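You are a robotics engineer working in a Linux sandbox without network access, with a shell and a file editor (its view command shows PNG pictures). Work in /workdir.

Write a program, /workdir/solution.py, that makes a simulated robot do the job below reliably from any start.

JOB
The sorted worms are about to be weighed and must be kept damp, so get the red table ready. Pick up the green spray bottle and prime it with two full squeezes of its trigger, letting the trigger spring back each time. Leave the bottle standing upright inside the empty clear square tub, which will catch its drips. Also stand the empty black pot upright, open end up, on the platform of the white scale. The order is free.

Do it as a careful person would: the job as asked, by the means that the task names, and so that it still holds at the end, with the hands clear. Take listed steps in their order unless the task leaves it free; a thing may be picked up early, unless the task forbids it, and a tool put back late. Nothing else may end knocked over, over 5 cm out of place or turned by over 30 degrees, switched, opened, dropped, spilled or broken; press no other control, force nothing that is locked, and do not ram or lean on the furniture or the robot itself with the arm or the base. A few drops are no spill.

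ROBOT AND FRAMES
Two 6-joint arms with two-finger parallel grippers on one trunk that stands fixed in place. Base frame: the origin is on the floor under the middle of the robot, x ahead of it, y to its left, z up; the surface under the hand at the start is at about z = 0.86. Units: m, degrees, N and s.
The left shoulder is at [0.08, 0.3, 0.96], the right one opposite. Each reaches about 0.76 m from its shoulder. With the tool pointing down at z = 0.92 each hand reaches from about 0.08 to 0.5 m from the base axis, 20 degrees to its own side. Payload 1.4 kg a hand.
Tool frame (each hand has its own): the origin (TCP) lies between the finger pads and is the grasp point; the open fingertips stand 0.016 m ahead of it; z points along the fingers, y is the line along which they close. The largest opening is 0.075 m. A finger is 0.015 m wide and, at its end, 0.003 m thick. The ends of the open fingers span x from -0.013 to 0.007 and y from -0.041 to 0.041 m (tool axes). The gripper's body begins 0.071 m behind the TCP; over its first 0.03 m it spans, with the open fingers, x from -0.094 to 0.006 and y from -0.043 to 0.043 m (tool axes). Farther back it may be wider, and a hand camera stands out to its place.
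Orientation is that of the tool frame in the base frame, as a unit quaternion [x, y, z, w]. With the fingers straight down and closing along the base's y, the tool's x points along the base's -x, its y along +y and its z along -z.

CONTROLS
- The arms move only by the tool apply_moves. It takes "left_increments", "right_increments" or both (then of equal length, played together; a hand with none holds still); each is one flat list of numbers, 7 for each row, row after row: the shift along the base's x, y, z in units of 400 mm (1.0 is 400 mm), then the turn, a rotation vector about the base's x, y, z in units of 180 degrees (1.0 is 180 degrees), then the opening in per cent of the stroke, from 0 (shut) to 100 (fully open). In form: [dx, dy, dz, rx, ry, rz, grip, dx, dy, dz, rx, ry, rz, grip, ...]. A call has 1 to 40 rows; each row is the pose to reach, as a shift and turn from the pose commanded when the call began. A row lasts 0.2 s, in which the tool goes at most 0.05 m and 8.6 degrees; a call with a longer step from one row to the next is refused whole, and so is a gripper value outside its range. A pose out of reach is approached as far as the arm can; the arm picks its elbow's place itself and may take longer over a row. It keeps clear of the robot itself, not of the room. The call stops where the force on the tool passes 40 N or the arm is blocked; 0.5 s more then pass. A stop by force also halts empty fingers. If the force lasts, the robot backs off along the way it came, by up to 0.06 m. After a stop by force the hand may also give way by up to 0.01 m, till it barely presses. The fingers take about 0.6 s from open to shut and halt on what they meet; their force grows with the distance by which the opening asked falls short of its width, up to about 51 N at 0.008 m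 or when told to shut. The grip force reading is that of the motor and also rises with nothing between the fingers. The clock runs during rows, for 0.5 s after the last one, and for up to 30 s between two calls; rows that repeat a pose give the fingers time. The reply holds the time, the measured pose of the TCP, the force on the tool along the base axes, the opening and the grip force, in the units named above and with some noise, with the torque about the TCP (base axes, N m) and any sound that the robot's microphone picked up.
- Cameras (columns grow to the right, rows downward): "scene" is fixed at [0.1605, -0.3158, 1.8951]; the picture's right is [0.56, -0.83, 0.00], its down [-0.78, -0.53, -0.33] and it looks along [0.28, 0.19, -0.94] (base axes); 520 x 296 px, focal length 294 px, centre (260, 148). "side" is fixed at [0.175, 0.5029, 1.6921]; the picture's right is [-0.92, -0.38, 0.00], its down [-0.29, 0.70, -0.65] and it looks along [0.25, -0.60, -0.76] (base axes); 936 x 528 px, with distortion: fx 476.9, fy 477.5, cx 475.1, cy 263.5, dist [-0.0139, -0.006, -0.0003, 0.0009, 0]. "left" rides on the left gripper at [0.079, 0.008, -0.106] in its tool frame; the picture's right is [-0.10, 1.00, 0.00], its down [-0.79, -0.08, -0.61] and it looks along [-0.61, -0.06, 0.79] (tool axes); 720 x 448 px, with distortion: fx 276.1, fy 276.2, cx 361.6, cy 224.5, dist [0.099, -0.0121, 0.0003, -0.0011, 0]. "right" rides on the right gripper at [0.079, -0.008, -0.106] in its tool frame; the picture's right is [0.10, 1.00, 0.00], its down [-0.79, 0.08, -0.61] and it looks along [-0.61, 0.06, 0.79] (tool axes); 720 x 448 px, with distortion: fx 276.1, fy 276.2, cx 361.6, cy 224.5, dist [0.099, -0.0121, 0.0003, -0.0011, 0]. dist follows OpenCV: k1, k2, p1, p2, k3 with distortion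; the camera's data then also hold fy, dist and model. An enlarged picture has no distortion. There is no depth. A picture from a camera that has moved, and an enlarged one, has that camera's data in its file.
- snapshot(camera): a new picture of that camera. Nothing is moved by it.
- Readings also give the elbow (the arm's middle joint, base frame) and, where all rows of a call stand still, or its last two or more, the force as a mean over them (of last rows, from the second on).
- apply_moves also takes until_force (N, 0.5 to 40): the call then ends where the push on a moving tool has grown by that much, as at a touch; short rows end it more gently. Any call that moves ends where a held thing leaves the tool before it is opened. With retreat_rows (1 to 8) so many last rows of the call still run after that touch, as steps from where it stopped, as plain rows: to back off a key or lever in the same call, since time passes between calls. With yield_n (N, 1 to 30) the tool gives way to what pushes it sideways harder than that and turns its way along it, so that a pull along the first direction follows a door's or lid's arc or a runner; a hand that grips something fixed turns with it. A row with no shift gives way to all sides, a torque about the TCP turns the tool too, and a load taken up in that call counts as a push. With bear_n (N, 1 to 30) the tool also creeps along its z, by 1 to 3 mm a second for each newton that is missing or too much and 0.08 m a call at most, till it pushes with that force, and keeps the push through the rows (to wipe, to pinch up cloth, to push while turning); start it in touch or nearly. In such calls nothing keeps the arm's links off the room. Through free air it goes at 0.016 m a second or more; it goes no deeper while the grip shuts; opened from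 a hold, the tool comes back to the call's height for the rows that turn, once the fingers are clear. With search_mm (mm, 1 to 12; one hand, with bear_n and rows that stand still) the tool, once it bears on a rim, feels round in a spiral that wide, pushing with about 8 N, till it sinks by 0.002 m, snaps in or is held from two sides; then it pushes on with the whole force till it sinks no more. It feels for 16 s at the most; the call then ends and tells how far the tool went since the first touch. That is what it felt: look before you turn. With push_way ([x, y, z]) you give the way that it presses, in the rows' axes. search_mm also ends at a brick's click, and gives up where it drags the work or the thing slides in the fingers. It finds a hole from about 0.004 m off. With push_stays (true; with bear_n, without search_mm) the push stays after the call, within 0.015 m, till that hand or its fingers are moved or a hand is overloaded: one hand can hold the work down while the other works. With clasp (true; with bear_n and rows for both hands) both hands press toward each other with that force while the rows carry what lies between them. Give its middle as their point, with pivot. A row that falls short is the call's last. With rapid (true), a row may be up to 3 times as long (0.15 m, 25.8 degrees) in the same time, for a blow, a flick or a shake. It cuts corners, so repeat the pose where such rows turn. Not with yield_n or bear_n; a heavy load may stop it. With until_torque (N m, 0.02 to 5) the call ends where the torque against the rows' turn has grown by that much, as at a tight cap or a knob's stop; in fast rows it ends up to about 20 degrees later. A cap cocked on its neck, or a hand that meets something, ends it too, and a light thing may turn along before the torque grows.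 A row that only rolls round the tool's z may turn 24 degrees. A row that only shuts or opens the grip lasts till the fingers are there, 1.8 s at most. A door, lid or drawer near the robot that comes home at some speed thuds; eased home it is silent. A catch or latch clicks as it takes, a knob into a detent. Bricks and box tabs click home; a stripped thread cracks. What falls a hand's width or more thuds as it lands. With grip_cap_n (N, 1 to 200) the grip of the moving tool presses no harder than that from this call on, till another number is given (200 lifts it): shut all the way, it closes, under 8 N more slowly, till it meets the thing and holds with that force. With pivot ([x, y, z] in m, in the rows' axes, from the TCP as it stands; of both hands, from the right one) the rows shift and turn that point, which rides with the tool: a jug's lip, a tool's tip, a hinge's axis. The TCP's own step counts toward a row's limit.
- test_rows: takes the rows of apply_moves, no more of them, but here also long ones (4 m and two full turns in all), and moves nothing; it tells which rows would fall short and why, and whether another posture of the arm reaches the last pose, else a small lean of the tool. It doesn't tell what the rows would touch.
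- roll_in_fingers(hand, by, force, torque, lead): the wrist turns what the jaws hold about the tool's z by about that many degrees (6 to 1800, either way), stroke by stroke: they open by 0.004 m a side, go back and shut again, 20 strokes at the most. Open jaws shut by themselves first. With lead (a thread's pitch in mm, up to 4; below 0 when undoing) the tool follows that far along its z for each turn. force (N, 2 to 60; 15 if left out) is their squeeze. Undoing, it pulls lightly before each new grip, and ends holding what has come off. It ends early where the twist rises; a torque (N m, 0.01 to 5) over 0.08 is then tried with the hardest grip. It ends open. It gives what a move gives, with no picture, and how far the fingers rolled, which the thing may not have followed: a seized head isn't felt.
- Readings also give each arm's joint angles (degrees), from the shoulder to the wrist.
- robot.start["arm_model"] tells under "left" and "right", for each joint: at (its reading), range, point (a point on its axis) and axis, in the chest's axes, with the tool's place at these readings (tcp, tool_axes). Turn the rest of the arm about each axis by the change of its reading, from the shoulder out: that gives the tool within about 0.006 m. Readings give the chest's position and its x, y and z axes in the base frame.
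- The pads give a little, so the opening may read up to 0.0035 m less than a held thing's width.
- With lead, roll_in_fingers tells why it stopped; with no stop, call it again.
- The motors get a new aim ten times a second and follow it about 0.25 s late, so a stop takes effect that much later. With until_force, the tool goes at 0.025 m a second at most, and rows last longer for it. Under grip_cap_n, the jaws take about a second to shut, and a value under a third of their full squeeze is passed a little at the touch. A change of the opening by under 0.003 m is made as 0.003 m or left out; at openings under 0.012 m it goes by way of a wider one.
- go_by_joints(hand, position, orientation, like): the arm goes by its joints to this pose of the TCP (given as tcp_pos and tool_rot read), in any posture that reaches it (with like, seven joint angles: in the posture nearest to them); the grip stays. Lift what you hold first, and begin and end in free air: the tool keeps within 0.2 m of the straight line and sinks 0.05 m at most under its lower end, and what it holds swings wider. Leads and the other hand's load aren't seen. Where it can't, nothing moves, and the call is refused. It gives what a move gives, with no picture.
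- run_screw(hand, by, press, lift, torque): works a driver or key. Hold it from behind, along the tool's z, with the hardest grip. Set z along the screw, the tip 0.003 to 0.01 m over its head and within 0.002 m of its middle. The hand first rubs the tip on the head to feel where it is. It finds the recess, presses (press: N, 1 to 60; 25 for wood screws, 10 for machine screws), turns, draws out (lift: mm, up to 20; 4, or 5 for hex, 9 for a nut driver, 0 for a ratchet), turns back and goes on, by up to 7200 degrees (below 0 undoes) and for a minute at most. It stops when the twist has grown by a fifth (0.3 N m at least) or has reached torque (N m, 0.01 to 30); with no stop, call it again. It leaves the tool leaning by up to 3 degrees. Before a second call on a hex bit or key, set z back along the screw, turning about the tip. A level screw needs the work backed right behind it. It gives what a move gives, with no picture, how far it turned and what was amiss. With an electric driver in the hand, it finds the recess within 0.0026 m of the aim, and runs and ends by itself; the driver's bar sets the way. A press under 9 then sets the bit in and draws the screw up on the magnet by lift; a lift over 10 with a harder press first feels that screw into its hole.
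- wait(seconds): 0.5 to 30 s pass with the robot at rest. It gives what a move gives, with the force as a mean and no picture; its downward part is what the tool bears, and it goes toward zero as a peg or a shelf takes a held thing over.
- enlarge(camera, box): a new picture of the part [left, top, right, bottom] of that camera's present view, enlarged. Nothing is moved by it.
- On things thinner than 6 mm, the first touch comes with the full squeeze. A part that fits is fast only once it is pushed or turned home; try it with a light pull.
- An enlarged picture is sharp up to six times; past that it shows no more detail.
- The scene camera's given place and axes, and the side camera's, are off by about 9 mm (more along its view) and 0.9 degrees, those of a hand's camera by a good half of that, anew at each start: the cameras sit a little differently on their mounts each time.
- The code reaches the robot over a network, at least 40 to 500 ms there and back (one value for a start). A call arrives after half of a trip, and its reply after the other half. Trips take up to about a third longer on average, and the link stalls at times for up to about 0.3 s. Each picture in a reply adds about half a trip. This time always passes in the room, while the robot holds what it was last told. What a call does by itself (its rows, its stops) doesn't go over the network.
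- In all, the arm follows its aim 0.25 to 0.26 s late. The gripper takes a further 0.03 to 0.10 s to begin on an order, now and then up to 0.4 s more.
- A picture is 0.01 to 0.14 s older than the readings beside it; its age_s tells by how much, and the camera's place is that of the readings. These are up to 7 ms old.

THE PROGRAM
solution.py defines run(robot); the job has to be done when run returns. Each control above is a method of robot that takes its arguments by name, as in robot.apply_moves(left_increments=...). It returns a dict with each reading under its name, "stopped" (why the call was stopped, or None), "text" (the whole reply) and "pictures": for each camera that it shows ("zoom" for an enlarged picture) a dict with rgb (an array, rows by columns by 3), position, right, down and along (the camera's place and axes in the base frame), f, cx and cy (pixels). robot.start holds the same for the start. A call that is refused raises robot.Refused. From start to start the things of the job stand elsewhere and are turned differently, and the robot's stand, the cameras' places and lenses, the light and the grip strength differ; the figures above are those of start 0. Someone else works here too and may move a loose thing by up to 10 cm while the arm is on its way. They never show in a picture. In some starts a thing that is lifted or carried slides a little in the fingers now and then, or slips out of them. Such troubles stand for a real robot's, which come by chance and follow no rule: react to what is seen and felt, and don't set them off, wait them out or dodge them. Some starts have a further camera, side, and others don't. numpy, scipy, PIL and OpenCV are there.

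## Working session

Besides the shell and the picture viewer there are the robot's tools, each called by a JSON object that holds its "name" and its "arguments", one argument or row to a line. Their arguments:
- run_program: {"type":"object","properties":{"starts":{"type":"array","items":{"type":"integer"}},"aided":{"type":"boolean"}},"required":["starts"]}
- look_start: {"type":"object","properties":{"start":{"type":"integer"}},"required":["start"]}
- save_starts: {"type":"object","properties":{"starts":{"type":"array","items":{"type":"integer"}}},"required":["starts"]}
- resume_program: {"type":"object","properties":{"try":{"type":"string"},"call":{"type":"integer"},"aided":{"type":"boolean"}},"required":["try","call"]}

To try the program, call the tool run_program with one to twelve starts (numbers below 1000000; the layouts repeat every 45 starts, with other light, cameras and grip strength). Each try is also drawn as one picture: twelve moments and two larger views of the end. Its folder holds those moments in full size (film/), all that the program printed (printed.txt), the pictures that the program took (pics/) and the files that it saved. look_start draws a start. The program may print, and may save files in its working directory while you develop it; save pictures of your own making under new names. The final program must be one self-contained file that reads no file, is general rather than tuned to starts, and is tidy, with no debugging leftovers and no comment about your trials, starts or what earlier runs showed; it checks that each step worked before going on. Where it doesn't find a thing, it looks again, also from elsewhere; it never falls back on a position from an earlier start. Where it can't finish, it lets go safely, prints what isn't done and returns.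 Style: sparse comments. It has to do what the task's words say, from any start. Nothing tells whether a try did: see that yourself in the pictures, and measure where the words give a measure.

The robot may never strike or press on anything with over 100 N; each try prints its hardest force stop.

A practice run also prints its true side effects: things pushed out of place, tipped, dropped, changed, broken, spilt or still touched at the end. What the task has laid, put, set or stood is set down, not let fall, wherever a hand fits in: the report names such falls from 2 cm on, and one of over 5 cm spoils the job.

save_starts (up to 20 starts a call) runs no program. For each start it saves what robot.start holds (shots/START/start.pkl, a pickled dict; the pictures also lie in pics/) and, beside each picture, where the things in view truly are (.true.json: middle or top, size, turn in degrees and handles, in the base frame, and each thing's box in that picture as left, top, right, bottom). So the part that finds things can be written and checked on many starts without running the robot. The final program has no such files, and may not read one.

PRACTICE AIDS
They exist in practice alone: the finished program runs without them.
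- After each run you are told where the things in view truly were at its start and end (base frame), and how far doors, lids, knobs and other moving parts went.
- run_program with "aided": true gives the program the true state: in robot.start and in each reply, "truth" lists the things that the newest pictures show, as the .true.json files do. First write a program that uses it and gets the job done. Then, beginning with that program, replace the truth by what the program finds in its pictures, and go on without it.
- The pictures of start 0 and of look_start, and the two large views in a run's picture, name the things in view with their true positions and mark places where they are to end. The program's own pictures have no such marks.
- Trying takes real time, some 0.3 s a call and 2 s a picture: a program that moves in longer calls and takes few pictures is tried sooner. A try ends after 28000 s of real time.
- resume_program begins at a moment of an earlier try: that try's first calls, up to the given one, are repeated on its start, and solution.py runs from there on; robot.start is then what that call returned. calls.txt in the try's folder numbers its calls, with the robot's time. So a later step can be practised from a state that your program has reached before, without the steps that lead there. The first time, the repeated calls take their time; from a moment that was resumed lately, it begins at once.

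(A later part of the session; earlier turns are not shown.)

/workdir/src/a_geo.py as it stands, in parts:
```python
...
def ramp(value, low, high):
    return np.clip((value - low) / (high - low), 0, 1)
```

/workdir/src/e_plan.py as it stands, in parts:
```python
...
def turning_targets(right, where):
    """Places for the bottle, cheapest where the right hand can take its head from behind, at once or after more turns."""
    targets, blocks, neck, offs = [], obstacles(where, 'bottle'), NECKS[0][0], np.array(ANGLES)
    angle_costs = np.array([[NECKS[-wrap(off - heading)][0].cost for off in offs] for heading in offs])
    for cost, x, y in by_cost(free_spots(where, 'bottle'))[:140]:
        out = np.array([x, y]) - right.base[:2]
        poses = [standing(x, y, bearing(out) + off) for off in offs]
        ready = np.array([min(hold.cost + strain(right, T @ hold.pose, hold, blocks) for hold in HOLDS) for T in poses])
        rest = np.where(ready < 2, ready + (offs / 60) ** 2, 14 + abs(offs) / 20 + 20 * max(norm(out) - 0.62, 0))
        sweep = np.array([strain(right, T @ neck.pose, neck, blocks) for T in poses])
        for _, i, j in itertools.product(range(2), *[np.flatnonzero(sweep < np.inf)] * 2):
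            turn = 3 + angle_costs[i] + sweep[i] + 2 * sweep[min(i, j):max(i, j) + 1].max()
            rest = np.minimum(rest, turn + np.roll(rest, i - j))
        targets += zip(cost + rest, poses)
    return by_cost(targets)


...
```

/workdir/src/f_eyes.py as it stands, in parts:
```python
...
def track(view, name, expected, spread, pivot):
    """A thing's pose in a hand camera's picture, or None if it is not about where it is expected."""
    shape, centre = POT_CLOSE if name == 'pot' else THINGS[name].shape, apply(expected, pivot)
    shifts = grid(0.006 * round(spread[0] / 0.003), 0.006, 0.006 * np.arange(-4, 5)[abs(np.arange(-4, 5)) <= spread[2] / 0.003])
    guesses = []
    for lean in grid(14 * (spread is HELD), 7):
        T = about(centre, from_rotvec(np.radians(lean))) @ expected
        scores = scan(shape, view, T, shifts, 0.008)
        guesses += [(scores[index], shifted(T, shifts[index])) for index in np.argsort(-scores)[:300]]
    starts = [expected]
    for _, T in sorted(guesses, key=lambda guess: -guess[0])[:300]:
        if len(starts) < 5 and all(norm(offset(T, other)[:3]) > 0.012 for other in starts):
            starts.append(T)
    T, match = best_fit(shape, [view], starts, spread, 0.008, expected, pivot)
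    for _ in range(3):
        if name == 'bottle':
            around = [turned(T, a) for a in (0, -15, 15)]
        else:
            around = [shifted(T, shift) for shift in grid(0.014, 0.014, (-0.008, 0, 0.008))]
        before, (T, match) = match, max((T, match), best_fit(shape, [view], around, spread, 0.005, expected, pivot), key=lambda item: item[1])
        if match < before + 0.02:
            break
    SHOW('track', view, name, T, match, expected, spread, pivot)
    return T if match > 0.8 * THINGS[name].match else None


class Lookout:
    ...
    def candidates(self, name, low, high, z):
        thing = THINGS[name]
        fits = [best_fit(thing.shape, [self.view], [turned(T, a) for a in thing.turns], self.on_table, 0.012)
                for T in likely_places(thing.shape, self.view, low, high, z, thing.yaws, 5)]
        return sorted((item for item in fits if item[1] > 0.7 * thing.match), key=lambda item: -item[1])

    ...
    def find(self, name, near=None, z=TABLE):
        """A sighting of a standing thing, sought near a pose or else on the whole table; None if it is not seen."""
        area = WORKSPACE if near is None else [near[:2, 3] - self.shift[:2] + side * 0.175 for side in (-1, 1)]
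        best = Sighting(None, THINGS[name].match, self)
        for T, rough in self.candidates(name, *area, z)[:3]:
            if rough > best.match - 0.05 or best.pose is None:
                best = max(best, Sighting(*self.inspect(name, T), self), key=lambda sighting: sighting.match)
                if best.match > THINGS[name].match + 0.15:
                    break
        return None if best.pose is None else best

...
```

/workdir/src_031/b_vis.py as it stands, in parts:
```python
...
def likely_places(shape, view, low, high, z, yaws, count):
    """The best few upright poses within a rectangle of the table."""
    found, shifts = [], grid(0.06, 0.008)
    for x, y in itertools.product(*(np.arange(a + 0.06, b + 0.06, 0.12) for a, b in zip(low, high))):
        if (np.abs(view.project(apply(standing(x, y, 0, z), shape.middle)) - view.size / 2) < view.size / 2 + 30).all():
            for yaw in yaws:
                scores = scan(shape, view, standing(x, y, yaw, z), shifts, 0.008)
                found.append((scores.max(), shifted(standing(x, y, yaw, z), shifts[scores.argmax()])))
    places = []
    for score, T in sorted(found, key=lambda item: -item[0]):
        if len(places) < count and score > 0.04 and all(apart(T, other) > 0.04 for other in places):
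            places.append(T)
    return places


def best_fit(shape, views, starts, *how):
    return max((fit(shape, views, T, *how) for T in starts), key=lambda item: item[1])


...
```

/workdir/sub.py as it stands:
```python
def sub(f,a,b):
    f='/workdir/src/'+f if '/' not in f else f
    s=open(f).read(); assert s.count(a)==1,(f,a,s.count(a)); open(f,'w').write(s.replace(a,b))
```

```bash
cd /workdir && cat src/g_job.py src/z_debug.py build.py
```

```text
# ---------------------------------------------------------------- the job

# held: the thing's true place in the tool frame; seen: the place that the hand's camera gives it.
Load = namedtuple('Load', 'arm name grasp held seen')


class Job:
    def __init__(self, robot):
        self.robot = robot
        self.left, self.right = self.arms = Arm(robot, 'left'), Arm(robot, 'right')
        self.lookouts = [Lookout(robot, camera) for camera in ('scene', 'side') if camera in robot.start['pictures']]
        self.where, self.sightings, self.lost, self.squeezes, self.load = {}, {}, set(THINGS), 0, None
        for name, thing in THINGS.items():
            rough = [Sighting(*found, lookout) for lookout in self.lookouts
                     for found in lookout.candidates(name, *WORKSPACE, TABLE)[:1] if found[1] > thing.match]
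            if rough:
                self.where[name] = agreed(rough)

    def observe(self, *names, anchor=None, lookouts=None):
        """Finds things anew, in agreement with an anchor thing whose place a hand knows; gives those not seen."""
        found = {name: [] for name in names}
        for lookout in lookouts or self.lookouts:
            lookout.refresh()
            if anchor:
                lookout.align(anchor, self.where[anchor])
            for name in names:
                last = self.where.get(name)
                sighting = last is not None and lookout.find(name, last, self.level(name, last)) or lookout.find(name)
                found[name] += [sighting] if sighting else []
        self.sightings.update({name: found[name] for name in names if found[name]})
        self.where.update({name: agreed(sightings) for name, sightings in self.sightings.items()})
        DBG('observe', self.where, {k: len(v) for k, v in found.items()})
        return {name for name in names if not found[name]}

    def survey(self):
        """Finds all things; what the fixed cameras miss is sought with the hands' cameras."""
        self.lost = self.observe(*THINGS)
        for name, support in (('bottle', 'tub'), ('pot', 'scale')):
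            if name not in self.lost and self.level(name, self.where[name]) > TABLE:
                self.lost.discard(support)
        for arm in self.arms:
            for swing in (-35, -5, 25):
                if self.lost:
                    arm.travel(arm.stance(swing, 0.17, 60), obstacles(self.where))
                    self.lost = self.observe(*self.lost, lookouts=[Lookout(self.robot, arm.hand)])
            self.park(arm)

    def level(self, name, T):
        """The height at which a thing would stand at T."""
        if name == 'pot' and 'scale' in self.where and apart(T, self.where['scale']) < 0.1:
            return TABLE + PLATFORM[2]
        if name == 'bottle' and 'tub' in self.where and apart(T, self.where['tub']) < 0.08:
            return TABLE + TUB_FLOOR
        return TABLE

    def upright(self, name, T, pivot):
        """A standing thing's pose without the lean that a hand's camera gives it."""
        T = about(pivot, from_rotvec(np.cross(T[:3, 2], UP))) @ T
        return standing(*T[:2, 3], bearing(T[:, 0]), self.level(name, T))

    def sight(self, arm, name, grasp, spread):
        T = track(arm.look(), name, self.where[name], spread, grasp.pose[:3, 3])
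        if T is None:
            raise Setback(f'the {arm.hand} camera does not see the {name} where it was')
        self.sightings.pop(name, None)
        self.where[name] = T
        return T

    def first_look(self, arm, name, grasp):
        """Looks at a thing from a safe distance, from about where the hand will come; gives the pose seen."""
        T, blocks = self.where[name] @ grasp.pose, obstacles(self.where)
        middle, points = self.where[name][:3, 3], apply(self.where[name], THINGS[name].shape.points)
        off, options = wrap(heading_of(T) - bearing(middle - arm.base)), []
        for ease, closer, higher, dip in itertools.product((0, 0.25, 0.5, 1), (-0.03, 0, 0.03, 0.06), (0, 0.04, 0.08), (0, 12, 24, 36)):
            P = about(middle, spin('z', -ease * off)) @ stand_off(T, (grasp.far[0] - closer, grasp.far[1] + higher))
            P = P @ frame(R=spin('y', dip))
            if arm.room(P) > 4:
                tight = 5 * ramp(arm.gap(P, blocks), 0.055, 0.01) + 6 * ramp(arm.sees(P, points), 0.9, 0.1)
                options.append((ease + 15 * abs(closer) + 8 * higher + dip / 40 + tight, P))
        if not options:
            raise Setback(f'no place from which to look at the {name}')
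        arm.travel(by_cost(options)[0][1], blocks)
        seen = self.sight(arm, name, grasp, FAR)
        self.where[name] = self.upright(name, seen, (seen @ grasp.pose)[:3, 3])
        self.observe(anchor=name)
        return seen

    def approach(self, name, choose):
        """Brings a hand before a thing, in the way that choose gives as (cost, arm, grasp)."""
        arm = None
        for _ in range(4):
            looker, (_, arm, grasp) = arm, choose()
            if arm is not None and arm is looker:
                break
            if looker:
                self.park(looker)
            if arm is None:
                raise Setback(f'no grasp of the {name} is in reach')
            seen = self.first_look(arm, name, grasp)
        DBG('take', name, arm.hand, grasp)
        arm.grip = 100 * grasp.opening / STROKE
        arm.travel(stand_off(seen @ grasp.pose, grasp.near), obstacles(self.where))
        self.where[name] = seen
        for _ in range(3):
            near = stand_off(self.sight(arm, name, grasp, NEAR) @ grasp.pose, grasp.near)
            strayed = norm(offset(arm.pose, near)[:3])
            arm.settle(near, 0.003)
            if strayed < 0.02:
                break
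        return arm, grasp

    def close_in(self, arm, name, grasp):
        """Brings the open fingers round a thing, guided by the hand's camera."""
        arm.at_work = grasp
        for _ in range(4):
            arm.settle(self.where[name] @ grasp.pose)
            error = offset(arm.pose, self.sight(arm, name, grasp, CLOSE) @ grasp.pose)
            DBG('grasp error', error[:3] * 1000, np.degrees(error[3:]))
            if norm(error[:3]) < 0.0035:
                return
        if norm(error[:3]) > 0.007:
            raise Setback(f'the {arm.hand} hand does not get to its place on the {name}')

    def take(self, name, choose):
        arm, grasp = self.approach(name, choose)
        arm.misses.append(self.where[name] @ grasp.pose)
        self.close_in(arm, name, grasp)
        seen = self.where[name]
        self.load = Load(arm, name, grasp, inv(arm.pose) @ self.upright(name, seen, arm.pose[:3, 3]), inv(arm.pose) @ seen)
        arm.set_grip(0)
        DBG('shut', arm.opening)
        self.check_load()
        arm.load = placed(self.load.held, THINGS[name].balls)
        arm.misses.pop()

    def check_load(self):
        """Looks at what the hand holds and takes note if it has slid."""
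        arm, name, grasp, held, seen = self.load
        if arm.opening < grasp.width[0]:
            arm.unload()
            raise Setback(f'the {name} is not in the hand')
        T = track(arm.look(), name, arm.pose @ seen, HELD, inv(seen)[:3, 3])
        if arm.opening > grasp.width[1] or T is None:
            raise Setback(f'the {name} is not held well')
        now = inv(arm.pose) @ T
        DBG('load', arm.opening, (inv(seen)[:3, 3] - inv(now)[:3, 3]) * 1000, np.degrees(offset(arm.pose @ seen, T)[3:]))
        self.load = self.load._replace(held=now @ inv(seen) @ held, seen=now)
        self.where[name] = arm.pose @ self.load.held

    def slide(self, T):
        """Draws the load over the table with most of its weight taken, and tells whether there was a way for that."""
        arm, name = self.load[:2]
        goal, blocks = T @ inv(self.load.held), obstacles(self.where, name)
        if not arm.route(arm.goal, goal, blocks, arm.load, level=True):
            return False
        arm.travel(goal, blocks, weight=0.65 * THINGS[name].weight, level=True)
        self.check_load()
        return True

    def carry(self, T):
        arm, name = self.load[:2]
        arm.travel(T @ inv(self.load.held), obstacles(self.where, name), weight=THINGS[name].weight)
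        self.where[name] = arm.pose @ self.load.held

    def hold_at(self, T, within):
        """Trims the load's place to a pose close by, and gives the distance left."""
        arm, name = self.load[:2]
        left = arm.settle(T @ inv(self.load.held), within)
        self.where[name] = arm.pose @ self.load.held
        return left

    def best_target(self, targets, sliding=False):
        arm, name, grasp, held, _ = self.load
        yaw = bearing(self.where[name][:, 0])
        options = by_cost((cost + 0.003 * abs(wrap(bearing(T[:, 0]) - yaw)), T) for cost, T in targets)
        target = best_place(arm, name, grasp, held, self.where, options, sliding)[1]
        if target is None:
            arm.misses.append(arm.pose)
            raise Setback(f'no place in reach for the {name}')
        return target

    def put_on(self, support, targets, above):
        """Carries the load over the best of targets(), sees that the support is still there, and sets it down."""
        name = self.load.name
        self.observe(support, anchor=name)
        for _ in range(4):
            target = self.best_target(targets())
            self.carry(shifted(target, above * UP))
            self.check_load()
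            if name == 'bottle' and any(lookout.confirms(support, self.where[support]) for lookout in self.lookouts):
                break
            self.observe(support, anchor=name)
            hovering, target = target, self.best_target(targets())
            if apart(hovering, target) < 0.035:
                break
        self.hold_at(shifted(target, above * UP), 0.006)
        self.put_down(target)

    def put_down(self, T):
        arm, name = self.load[:2]
        if self.where[name][2, 3] > T[2, 3] + 0.02 and self.hold_at(shifted(T, 0.02 * UP), 0.004) > 0.025:
            raise Setback(f'the {name} does not come down')
        arm.lower(T @ inv(self.load.held))
        self.where[name], self.load = T, None
        self.withdraw(arm)

    def park(self, arm, others=NO_BALLS):
        if arm.goal is not arm.home:
            if not arm.calibrated or arm.route(arm.goal, arm.home, obstacles(self.where), others=others) is None:
                arm.rise(obstacles(self.where))
            arm.travel(arm.home, obstacles(self.where), others)
        if not arm.calibrated:
            arm.calibrate()

    def withdraw(self, arm, others=NO_BALLS):
        """Opens the hand, backs it away from its work and parks it."""
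        if arm.at_work:
            grasp, arm.at_work = arm.at_work, None
            arm.set_grip(grasp.opening)
            arm.unload()
            DBG('let go', offset(arm.goal, arm.pose)[:3] * 1000)
            arm.play([stand_off(arm.goal, grasp.near)])
        arm.grip = 100
        self.park(arm, others)

    def free_hands(self):
        """Parks both hands; what is held is set down first, where it is or on a free spot."""
        if self.load and not len(self.load.arm.load):
            self.load = None
        holder = self.load and self.load.arm
        for arm in self.arms:
            if arm is not holder:
                self.withdraw(arm, holder.balls(holder.pose) if holder else NO_BALLS)
        if holder:
            name = self.load.name
            T = self.where[name] = holder.pose @ self.load.held
            target = standing(*T[:2, 3], bearing(T[:, 0]), self.level(name, T))
            if T[2, 3] > target[2, 3] + 0.015:
                spots = by_cost(free_spots(self.where, name))[:40]
                with suppress(Setback):
                    target = self.best_target([(cost, standing(x, y, yaw)) for cost, x, y in spots for yaw in range(0, 360, 15)])
                self.carry(shifted(target, 0.03 * UP))
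            self.put_down(target)

    def turn_bottle(self):
        """Slides and turns the bottle toward where the right hand can take its head from behind."""
        self.take('bottle', lambda: best_transfer(self.arms, self.where, 'bottle', turning_targets(self.right, self.where), True))
        self.observe('scale', 'tub', anchor='bottle')
        target = self.best_target(turning_targets(self.right, self.where), sliding=True)
        self.load.arm.misses.append(self.load.arm.pose)  # so that a turn that gains nothing is not repeated
        if not self.slide(target):
            self.carry(shifted(target, 0.03 * UP))
            self.check_load()
        self.put_down(target)

    def prime(self):
        """Holds the bottle up with the right hand and works its trigger with the left."""
        left, right = self.arms
        self.observe('scale', 'tub', anchor='bottle')
        _, T, pitch = priming_place(left, right, self.load.held, self.where)
        if T is None:
            raise Setback('no place where both hands reach the bottle')
        self.slide(standing(*T[:2, 3], bearing(T[:, 0])))
        self.carry(T)
        self.check_load()
        self.hold_at(T, 0.006)
        pinch, others = pinch_grasp(pitch), right.balls(right.pose)
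        left.travel(stand_off(self.where['bottle'] @ pinch.pose, pinch.far), obstacles(self.where), others)
        left.settle(backed(self.sight(left, 'bottle', pinch, FAR) @ pinch.pose, 0.045), 0.003)
        self.sight(left, 'bottle', pinch, NEAR)
        while self.squeezes < 2:
            self.close_in(left, 'bottle', pinch)
            clicked = 'click' in left.set_grip(0)['text']
            DBG('squeezed', left.opening, clicked)
            full = clicked or pinch.width[0] < left.opening < pinch.width[1]
            self.squeezes += full
            left.set_grip(STROKE)
            if not full:
                raise Setback('the trigger did not go all the way')
        self.withdraw(left, others)
        self.check_load()

    def best_hold(self):
        return (ways_to_take([self.right], self.where, 'bottle', HOLDS) + [(np.inf, None, None)])[0]

    def tend_bottle(self):
        if self.best_hold()[0] > 2.5:
            self.turn_bottle()
            return
        self.take('bottle', self.best_hold)
        if self.squeezes < 2:
            self.prime()
        self.put_on('tub', lambda: tub_targets(self.where), TUB_HEIGHT + 0.025)

    def tend_pot(self):
        self.take('pot', lambda: best_transfer(self.arms, self.where, 'pot', platform_targets(self.where), False))
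        self.carry(shifted(self.where['pot'], 0.025 * UP))
        self.check_load()
        self.put_on('scale', lambda: platform_targets(self.where), 0.03)

    def left_to_do(self):
        """(words, action) of each step that is not done; the action is None where its things were not found."""
        bottle, pot = (not self.lost & pair for pair in ({'bottle', 'tub'}, {'pot', 'scale'}))
        in_tub = bottle and self.level('bottle', self.where['bottle']) > TABLE
        on_scale = pot and (abs(apply(inv(self.where['scale']), self.where['pot'][:3, 3]) - PLATFORM)[:2] < [0.052, 0.022]).all()
        steps = [(self.squeezes >= 2, 'prime the bottle', self.tend_bottle if bottle else None),
                 (in_tub, 'stand the bottle in the tub', self.tend_bottle if bottle else None),
                 (on_scale, 'stand the pot on the scale', self.tend_pot if pot else None)]
        return [(words, action) for done, words, action in steps if not done]


def run(robot):
    job, tries = Job(robot), Counter()
    for _ in range(30):
        try:
            job.free_hands()
            job.survey()
            action = next((action for _, action in job.left_to_do() if action and tries[action] < 12), None)
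            if action is None:
                break
            tries[action] += 1
            action()
        except Setback as setback:
            print('Setback:', setback)
    with suppress(Setback):
        job.free_hands()
    if job.lost:
        print('Not found:', ', '.join(sorted(job.lost)))
    undone = [words for words, _ in job.left_to_do()]
    print('Not done: ' + ', '.join(undone) if undone else 'The job is done.')

np.set_printoptions(precision=1,suppress=True,linewidth=200)
_S=dict(n=0,t=0,calls=0,truth={})
def LOG(arm,part,reply):
    _S['t']=reply.get('time',_S['t'])
    if part is not None:
        import pickle
        _S.setdefault('moves',[]).append(dict(t=_S['t'],hand=arm.hand,aim=arm.joints(part[-1])[0],read=arm.joints(arm.pose)[0],pose=arm.pose,goal=arm.goal,w=arm.weight,load=len(arm.load),force=arm.force,torque=reply[arm.hand+'_wrist_torque'],trim=arm.trim,opening=arm.opening,n=len(part),lever=(arm.pose[:3,3]-arm.skeleton(arm.joints(arm.pose)[0])[:3])@spin('z',arm.joints(arm.pose)[0][0])[:,0]))
        pickle.dump(_S['moves'],open('moves.pkl','wb'))
    if 'out of reach' in reply['text']: print('  OUT OF REACH',[l for l in reply['text'].split('\n') if 'reach' in l][:1])
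    if reply.get('stopped'): print('  STOPPED',reply['stopped'])
    for l in reply['text'].split('\n'):
        if not any(l.startswith(k) for k in('time','left','right','chest')) and l.strip() and part is not None: print('  TEXT',l[:200])
    for t in reply.get('truth',None) or []:
        if t['name'] in('water mister','black pot') and part is None:
            new=(t.get('centre'),t.get('yaw'),t.get('tilt'),t.get('foot_top_z'))
            if _S['truth'].get(t['name'])!=new: print('    truth',t['name'][:5],*new)
            _S['truth'][t['name']]=new
def _fmt(a):
    if isinstance(a,dict): return '{'+' '.join(f'{k}:{_fmt(v)}' for k,v in a.items())+'}'
    if isinstance(a,np.ndarray) and a.shape==(4,4): return f'({a[0,3]:.3f},{a[1,3]:.3f},{a[2,3]:.3f} y{bearing(a[:,0]):.0f} t{tilt(a):.0f})'
    if isinstance(a,Grasp): return f'z{a.pose[2,3]:.3f} a{wrap(heading_of(a.pose)):.0f} p{-np.degrees(np.arcsin(a.pose[2,2])):.0f}'
    if isinstance(a,float): return f'{a:.4g}'
    return str(a)
def DBG(*a): print(f"{_S['t']:.0f}s",*map(_fmt,a),flush=True)
_init=View.__init__
def _keep(self,picture,pose=None): _init(self,picture,pose); self.picture=picture
View.__init__=_keep
def SHOW(tag,view,name,T,match,expected,spread=None,pivot=None):
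    shape=POT_CLOSE if name=='pot' and spread else THINGS[name].shape; _S['n']+=1
    import pickle
    pickle.dump(dict(tag=tag,picture={**view.picture,'rgb':cv2.imencode('.jpg',view.picture['rgb'],[1,97])[1]},pose=view.pose,name=name,T=T,match=match,expected=expected,spread=spread,pivot=pivot),open(f"v{_S['n']:03d}.pkl",'wb'))
    im=(255*np.clip(view.rgb[:,:,::-1]/255,0,1)**.7).astype(np.uint8).copy()
    if T is not None:
        X,n,c=shape.outline(view,T,4)
        for u in view.project(apply(T,X)):
            if abs(u).max()<5000: cv2.circle(im,tuple(np.round(u).astype(int).tolist()),1,(255,255,0),-1)
    if tag.startswith('track'): im=im[::-1,::-1].copy()
    im=cv2.resize(im,(520,320),interpolation=cv2.INTER_AREA)
    cv2.putText(im,f"{_S['n']} {_S['t']:.0f}s {tag} {name} {match:.2f}",(4,18),0,.6,(0,255,255),2)
    cv2.imwrite(f"v{_S['n']:03d}_{tag.split()[0]}.jpg",im)
    print(f"   #{_S['n']} {tag} {name} {match:.2f} {_fmt(T)} d{offset(expected,T)[:3]*1000}")
_run=run
def run(robot):
    import io,contextlib,traceback,sys
    with open('log.txt','w') as f, contextlib.redirect_stdout(f):
        try: _run(robot)
        except Exception: traceback.print_exc(file=f)
    print(open('log.txt').read().strip().split('\n')[-1][-200:])
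import sys,glob,re
files=sorted(glob.glob('src/[a-y]_*.py'))
src=''.join(open(f).read() for f in files)
if sys.argv[1:]==['final']:
    src='\n'.join(l for l in src.split('\n') if not re.match(r'\s*(LOG|DBG|SHOW)\(',l))
else:
    src+=open('src/z_debug.py').read()+''.join(open(f).read() for f in sys.argv[1:])
open('solution.py','w').write(src.rstrip()+'\n')
```

```bash
cd /workdir && cat p2.py && cat sub.py && cat l.sh && cat m.py
```

```text
from dev import *
def desc(arm,g,T):
    P=T@g.pose; return f"{arm.hand[0]} z{g.pose[2,3]:.2f} a{wrap(heading_of(g.pose)):.0f} h{wrap(heading_of(P)-bearing(P[:3,3]-arm.base)):.0f}"
LAY=[n for n in SHOTS if n<45 and n not in(5,19,35,39) or n==50]
def case(seed):
    if seed<len(LAY): return LAY[seed],layout(LAY[seed])
    rng=np.random.default_rng(seed); n=LAY[seed%len(LAY)]
    while True:
        W={k:shifted(T,np.r_[rng.normal(0,.012,2),0]) for k,T in layout(n).items()}
        if seed>=2*len(LAY): W['bottle']=turned(W['bottle'],rng.uniform(0,360))
        if clearance(np.array([[*W['bottle'][:3,3],.04]]),obstacles(W,'bottle'))>.02: return n,W
if __name__=='__main__':
  for seed in eval(sys.argv[1]):
    n,W=case(seed)
    t0=time.time(); r=Fake(n); L,R=Arm(r,'left'),Arm(r,'right'); d=W['bottle'][:3,3]-R.base
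    s=f"d{norm(d[:2]):.2f} al{wrap(bearing(W['bottle'][:,0])-bearing(d)):4.0f}"; ok=False
    for k in range(7):
        w=ways_to_take([R],W,'bottle',HOLDS)
        if w and w[0][0]<2.5: ok=True; break
        tg=turning_targets(R,W); c,arm,g=best_transfer([L,R],W,'bottle',tg,True)
        if arm is None: s+=' NONE'; break
        s+=f' [{c:.1f} '+desc(arm,g,W['bottle']); P=W['bottle']@g.pose; B=obstacles(W,'bottle'); W['bottle']=best_place(arm,'bottle',g,inv(g.pose),W,tg,True)[1]; s+=f" >{W['bottle'][0,3]:.2f},{W['bottle'][1,3]:.2f},{bearing(W['bottle'][:,0]):.0f}]"; sl=arm.route(P,W['bottle']@g.pose,B,placed(inv(g.pose),THINGS['bottle'].balls),level=True); s+='' if sl else '^CARRY' if arm.route(P,shifted(W['bottle']@g.pose,.03*UP),B,placed(inv(g.pose),THINGS['bottle'].balls)) else '^NOROUTE'; arm.misses.append(P)
    if ok:
        g=w[0][2]; load=placed(inv(g.pose),THINGS['bottle'].balls); c,T,p=priming_place(L,R,inv(g.pose),W)
        if T is None: s+=' NOPRIME'; ok=False
        else:
            sl=R.route(W['bottle']@g.pose,standing(*T[:2,3],bearing(T[:,0]))@g.pose,obstacles(W,'bottle'),load,level=True)
            s+=f' prime {c:.1f} {T[2,3]-TABLE:.2f} {"slid" if sl else "CARRY"}'
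            c,T=best_place(R,'bottle',g,inv(g.pose),W,tub_targets(W),False); s+=f' tub {c:.1f}'
            if T is None: ok=False
            else: W['bottle']=T
    tg=platform_targets(W); c,arm,g=best_transfer([L,R],W,'pot',tg,False)
    s+=f' pot {c:.1f} {time.time()-t0:.0f}s'
    print(seed,n,'ok' if ok and arm else 'FAIL',k,s,flush=True)
def sub(f,a,b):
    f='/workdir/src/'+f if '/' not in f else f
    s=open(f).read(); assert s.count(a)==1,(f,a,s.count(a)); open(f,'w').write(s.replace(a,b))
#!/bin/bash
# l.sh RUN [pattern]: compact log
d=runs/$1; [ -d $d ] || d=$(ls -d runs/$1* | tail -1)
grep -v 'TEXT stops so far\|TEXT stopped\|# *[0-9]* \(scene\|side\) \(bottle\|pot\|scale\|tub\) 0.[5-9]\|^    [a-z~^]*[.(~]' $d/log.txt | grep -e "${2:-.}" | cut -c1-190
import sys,glob,cv2,numpy as np
# m.py RUNGLOB first last [cols]
d=sorted(glob.glob('runs/'+sys.argv[1]+'*'))[-1]
fs=sorted(glob.glob(d+'/v[0-9]*.jpg'))
if ',' in sys.argv[2]: want=[int(x) for x in sys.argv[2].split(',') if x]; cols=int(sys.argv[3]) if len(sys.argv)>3 else 3
else: want=range(int(sys.argv[2]),int(sys.argv[3])+1); cols=int(sys.argv[4]) if len(sys.argv)>4 else 3
ims=[cv2.imread(f) for f in fs if int(f.split('/')[-1][1:4]) in want]
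while len(ims)%cols: ims.append(ims[0]*0)
cv2.imwrite('view/m.jpg',np.vstack([np.hstack(ims[i:i+cols]) for i in range(0,len(ims),cols)]))
print(d,len(ims))
```

```bash
cd /workdir && export OMP_NUM_THREADS=1 OPENBLAS_NUM_THREADS=1 && python3 - <<'E'
from sub import sub
sub('e_plan.py',"rest = np.where(ready < 2, ready + (offs / 60) ** 2, 14","rest = np.where(ready < 2, ready + (offs / 60) ** 2 + 3 * ramp(y, -0.24, -0.42), 14")
sub('b_vis.py',"for score, T in sorted(found, key=lambda item: -item[0]):","for score, T in sorted(found, key=first, reverse=True):")
sub('b_vis.py',"for T in starts), key=lambda item: item[1])","for T in starts), key=second)")
sub('f_eyes.py',"sorted(guesses, key=lambda guess: -guess[0])[:300]","sorted(guesses, key=first, reverse=True)[:300]")
sub('f_eyes.py',"expected, pivot), key=lambda item: item[1])","expected, pivot), key=second)")
sub('f_eyes.py',"0.7 * thing.match), key=lambda item: -item[1])","0.7 * thing.match), key=second, reverse=True)")
sub('f_eyes.py',"self), key=lambda sighting: sighting.match)","self), key=second)")
E
python3 build.py && (python3 p2.py 'range(0,21)' > /tmp/a.txt & python3 p2.py 'range(21,42)' > /tmp/b.txt; wait; cat /tmp/a.txt /tmp/b.txt | cut -c1-200)
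```

```text
0 0 ok 1 d0.68 al  74 [1.1 r z0.14 a-70 h4 >0.72,-0.24,35] prime 1.0 0.04 slid tub 0.0 pot 0.0 5s
1 1 ok 1 d0.77 al  71 [3.1 r z0.14 a-70 h1 >0.72,-0.18,30] prime 0.9 0.04 slid tub 0.0 pot 0.4 7s
2 2 ok 2 d0.78 al 103 [15.8 r z0.14 a-100 h3 >0.75,-0.30,50] [3.3 r z0.14 a0 h50 >0.72,-0.33,27] prime 2.1 0.04 slid tub 0.0 pot 0.0 11s
3 3 ok 2 d0.72 al 172 [9.3 r z0.14 a-160 h12 >0.54,-0.12,131] [1.7 l z0.20 a-180 h-8 >0.48,-0.03,83] prime 0.7 0.04 slid tub 0.0 pot 0.1 10s
4 4 ok 1 d0.59 al -90 [1.3 r z0.14 a70 h-20 >0.48,-0.06,-0] prime 0.7 0.04 slid tub 0.0 pot 0.4 5s
5 6 ok 1 d0.64 al 121 [2.6 l z0.20 a-180 h-7 >0.54,-0.09,84] prime 0.8 0.04 slid tub 0.0 pot 2.0 7s
6 7 ok 1 d0.55 al -77 [0.1 l z0.20 a0 h-17 >0.56,-0.07,4] prime 0.7 0.04 slid tub 0.0 pot 0.0 6s
7 8 ok 1 d0.77 al -43 [5.1 r z0.14 a50 h7 >0.69,-0.18,-29] prime 2.0 0.04 slid tub 0.0 pot 0.1 3s
8 9 ok 1 d0.77 al -25 [0.2 l z0.20 a0 h24 >0.63,0.09,24] prime 0.9 0.04 slid tub 0.0 pot 0.0 5s
9 10 ok 0 d0.63 al  57 prime 0.8 0.04 slid tub 0.0 pot 0.0 0s
10 11 ok 1 d0.55 al-117 [0.7 l z0.20 a0 h-56 >0.56,-0.08,14] prime 0.7 0.04 slid tub 0.0 pot 0.0 4s
11 12 ok 0 d0.67 al -13 prime 0.9 0.04 slid tub 0.0 pot 0.4 1s
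12 13 ok 1 d0.65 al-177 [10.2 r z0.14 a-120 h63 >0.66,-0.21,69] prime 0.9 0.04 slid tub 0.0 pot 0.0 6s
13 14 ok 0 d0.60 al -30 prime 0.8 0.04 slid tub 0.0 pot 0.1 1s
14 15 ok 2 d0.65 al 102 [21.5 r z0.14 a-130 h-28 >0.69,-0.15,93] [7.1 r z0.14 a-100 h-20 >0.72,-0.24,45] prime 3.6 0.04 slid tub 0.0 pot 0.1 12s
15 16 ok 1 d0.69 al-102 [2.1 r z0.14 a100 h-2 >0.69,-0.15,-37] prime 1.1 0.04 slid tub 0.0 pot 0.0 4s
16 17 ok 1 d0.68 al 122 [4.0 r z0.14 a-70 h52 >0.74,-0.26,23] prime 1.7 0.04 slid tub 0.0 pot 0.0 5s
17 18 ok 1 d0.74 al  80 [1.0 r z0.14 a-70 h10 >0.69,-0.06,41] prime 0.8 0.04 slid tub 0.0 pot 0.1 6s
18 20 ok 0 d0.63 al  58 prime 0.7 0.04 slid tub 0.0 pot 0.1 1s
19 21 ok 0 d0.64 al -22 prime 1.5 0.04 slid tub 0.0 pot 0.4 1s
20 22 ok 0 d0.67 al -24 prime 1.3 0.04 slid tub 0.0 pot 0.0 1s
21 23 ok 2 d0.69 al-174 [6.1 r z0.20 a-180 h6 >0.51,-0.00,-96] [1.3 r z0.14 a80 h-50 >0.54,0.06,7] prime 0.7 0.04 slid tub 0.0 pot 0.4 11s
22 24 ok 1 d0.68 al  82 [1.6 r z0.14 a-90 h-8 >0.60,-0.15,56] prime 0.8 0.04 slid tub 0.0 pot 0.1 3s
23 25 ok 0 d0.63 al   5 prime 2.7 0.06 slid tub 0.0 pot 0.4 1s
24 26 ok 1 d0.68 al-126 [3.0 r z0.14 a90 h-36 >0.69,-0.18,-29] prime 1.8 0.04 slid tub 0.0 pot 0.1 5s
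25 27 ok 1 d0.68 al -73 [0.9 r z0.14 a70 h-3 >0.71,-0.10,-3] prime 1.0 0.04 slid tub 0.0 pot 0.0 4s
26 28 ok 0 d0.69 al  39 prime 0.9 0.04 slid tub 0.0 pot 0.4 2s
27 29 ok 1 d0.68 al  87 [4.0 r z0.14 a-30 h57 >0.72,-0.21,-12] prime 1.1 0.04 slid tub 0.0 pot 0.0 5s
28 30 ok 1 d0.67 al 159 [8.2 r z0.14 a-100 h60 >0.69,-0.30,50] prime 1.1 0.04 slid tub 0.0 pot 0.0 5s
29 31 ok 1 d0.69 al -41 [2.2 l z0.20 a0 h9 >0.69,0.03,8] prime 1.9 0.04 slid tub 0.0 pot 0.0 3s
30 32 ok 0 d0.61 al  -1 prime 0.8 0.04 slid tub 0.0 pot 2.5 2s
31 33 ok 1 d0.68 al  76 [1.9 r z0.14 a-90 h-14 >0.51,-0.09,75] prime 0.7 0.04 slid tub 0.0 pot 0.4 4s
32 34 ok 1 d0.77 al  13 [5.2 r z0.20 a0 h13 >0.63,-0.09,10] prime 0.7 0.04 slid tub 0.0 pot 1.7 5s
33 36 ok 1 d0.68 al 133 [3.4 r z0.14 a-90 h44 >0.69,-0.06,61] prime 2.1 0.04 slid tub 0.0 pot 0.1 6s
34 37 ok 2 d0.69 al-170 [11.8 r z0.14 a130 h-41 >0.69,-0.30,-80] [1.7 r z0.14 a90 h10 >0.69,-0.24,-35] prime 2.8 0.04 slid tub 0.0 pot 2.0 18s
35 38 ok 2 d0.61 al-168 [5.3 r z0.14 a110 h-58 >0.65,-0.16,-46] [1.3 r z0.14 a20 h-40 >0.72,-0.15,23] prime 0.9 0.04 slid tub 0.0 pot 0.1 12s
36 40 ok 1 d0.77 al-107 [9.2 r z0.14 a100 h-7 >0.72,-0.33,-43] prime 3.0 0.04 slid tub 0.0 pot 0.1 4s
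37 41 ok 1 d0.65 al -81 [2.9 r z0.14 a60 h-21 >0.72,-0.24,5] prime 1.2 0.04 slid tub 0.0 pot 0.0 4s
38 42 ok 1 d0.64 al  96 [1.2 r z0.14 a-90 h6 >0.67,-0.12,57] prime 0.8 0.04 slid tub 0.0 pot 1.0 7s
39 43 ok 1 d0.67 al  73 [2.9 r z0.14 a-30 h43 >0.72,-0.15,-7] prime 1.1 0.04 slid tub 0.0 pot 2.0 11s
40 44 ok 1 d0.65 al -91 [1.0 l z0.14 a10 h-30 >0.63,-0.03,5] prime 0.8 0.04 slid tub 0.0 pot 1.8 6s
41 50 ok 1 d0.59 al-122 [1.0 r z0.14 a80 h-42 >0.63,-0.13,-13] prime 0.8 0.04 slid tub 0.0 pot 0.1 6s
```

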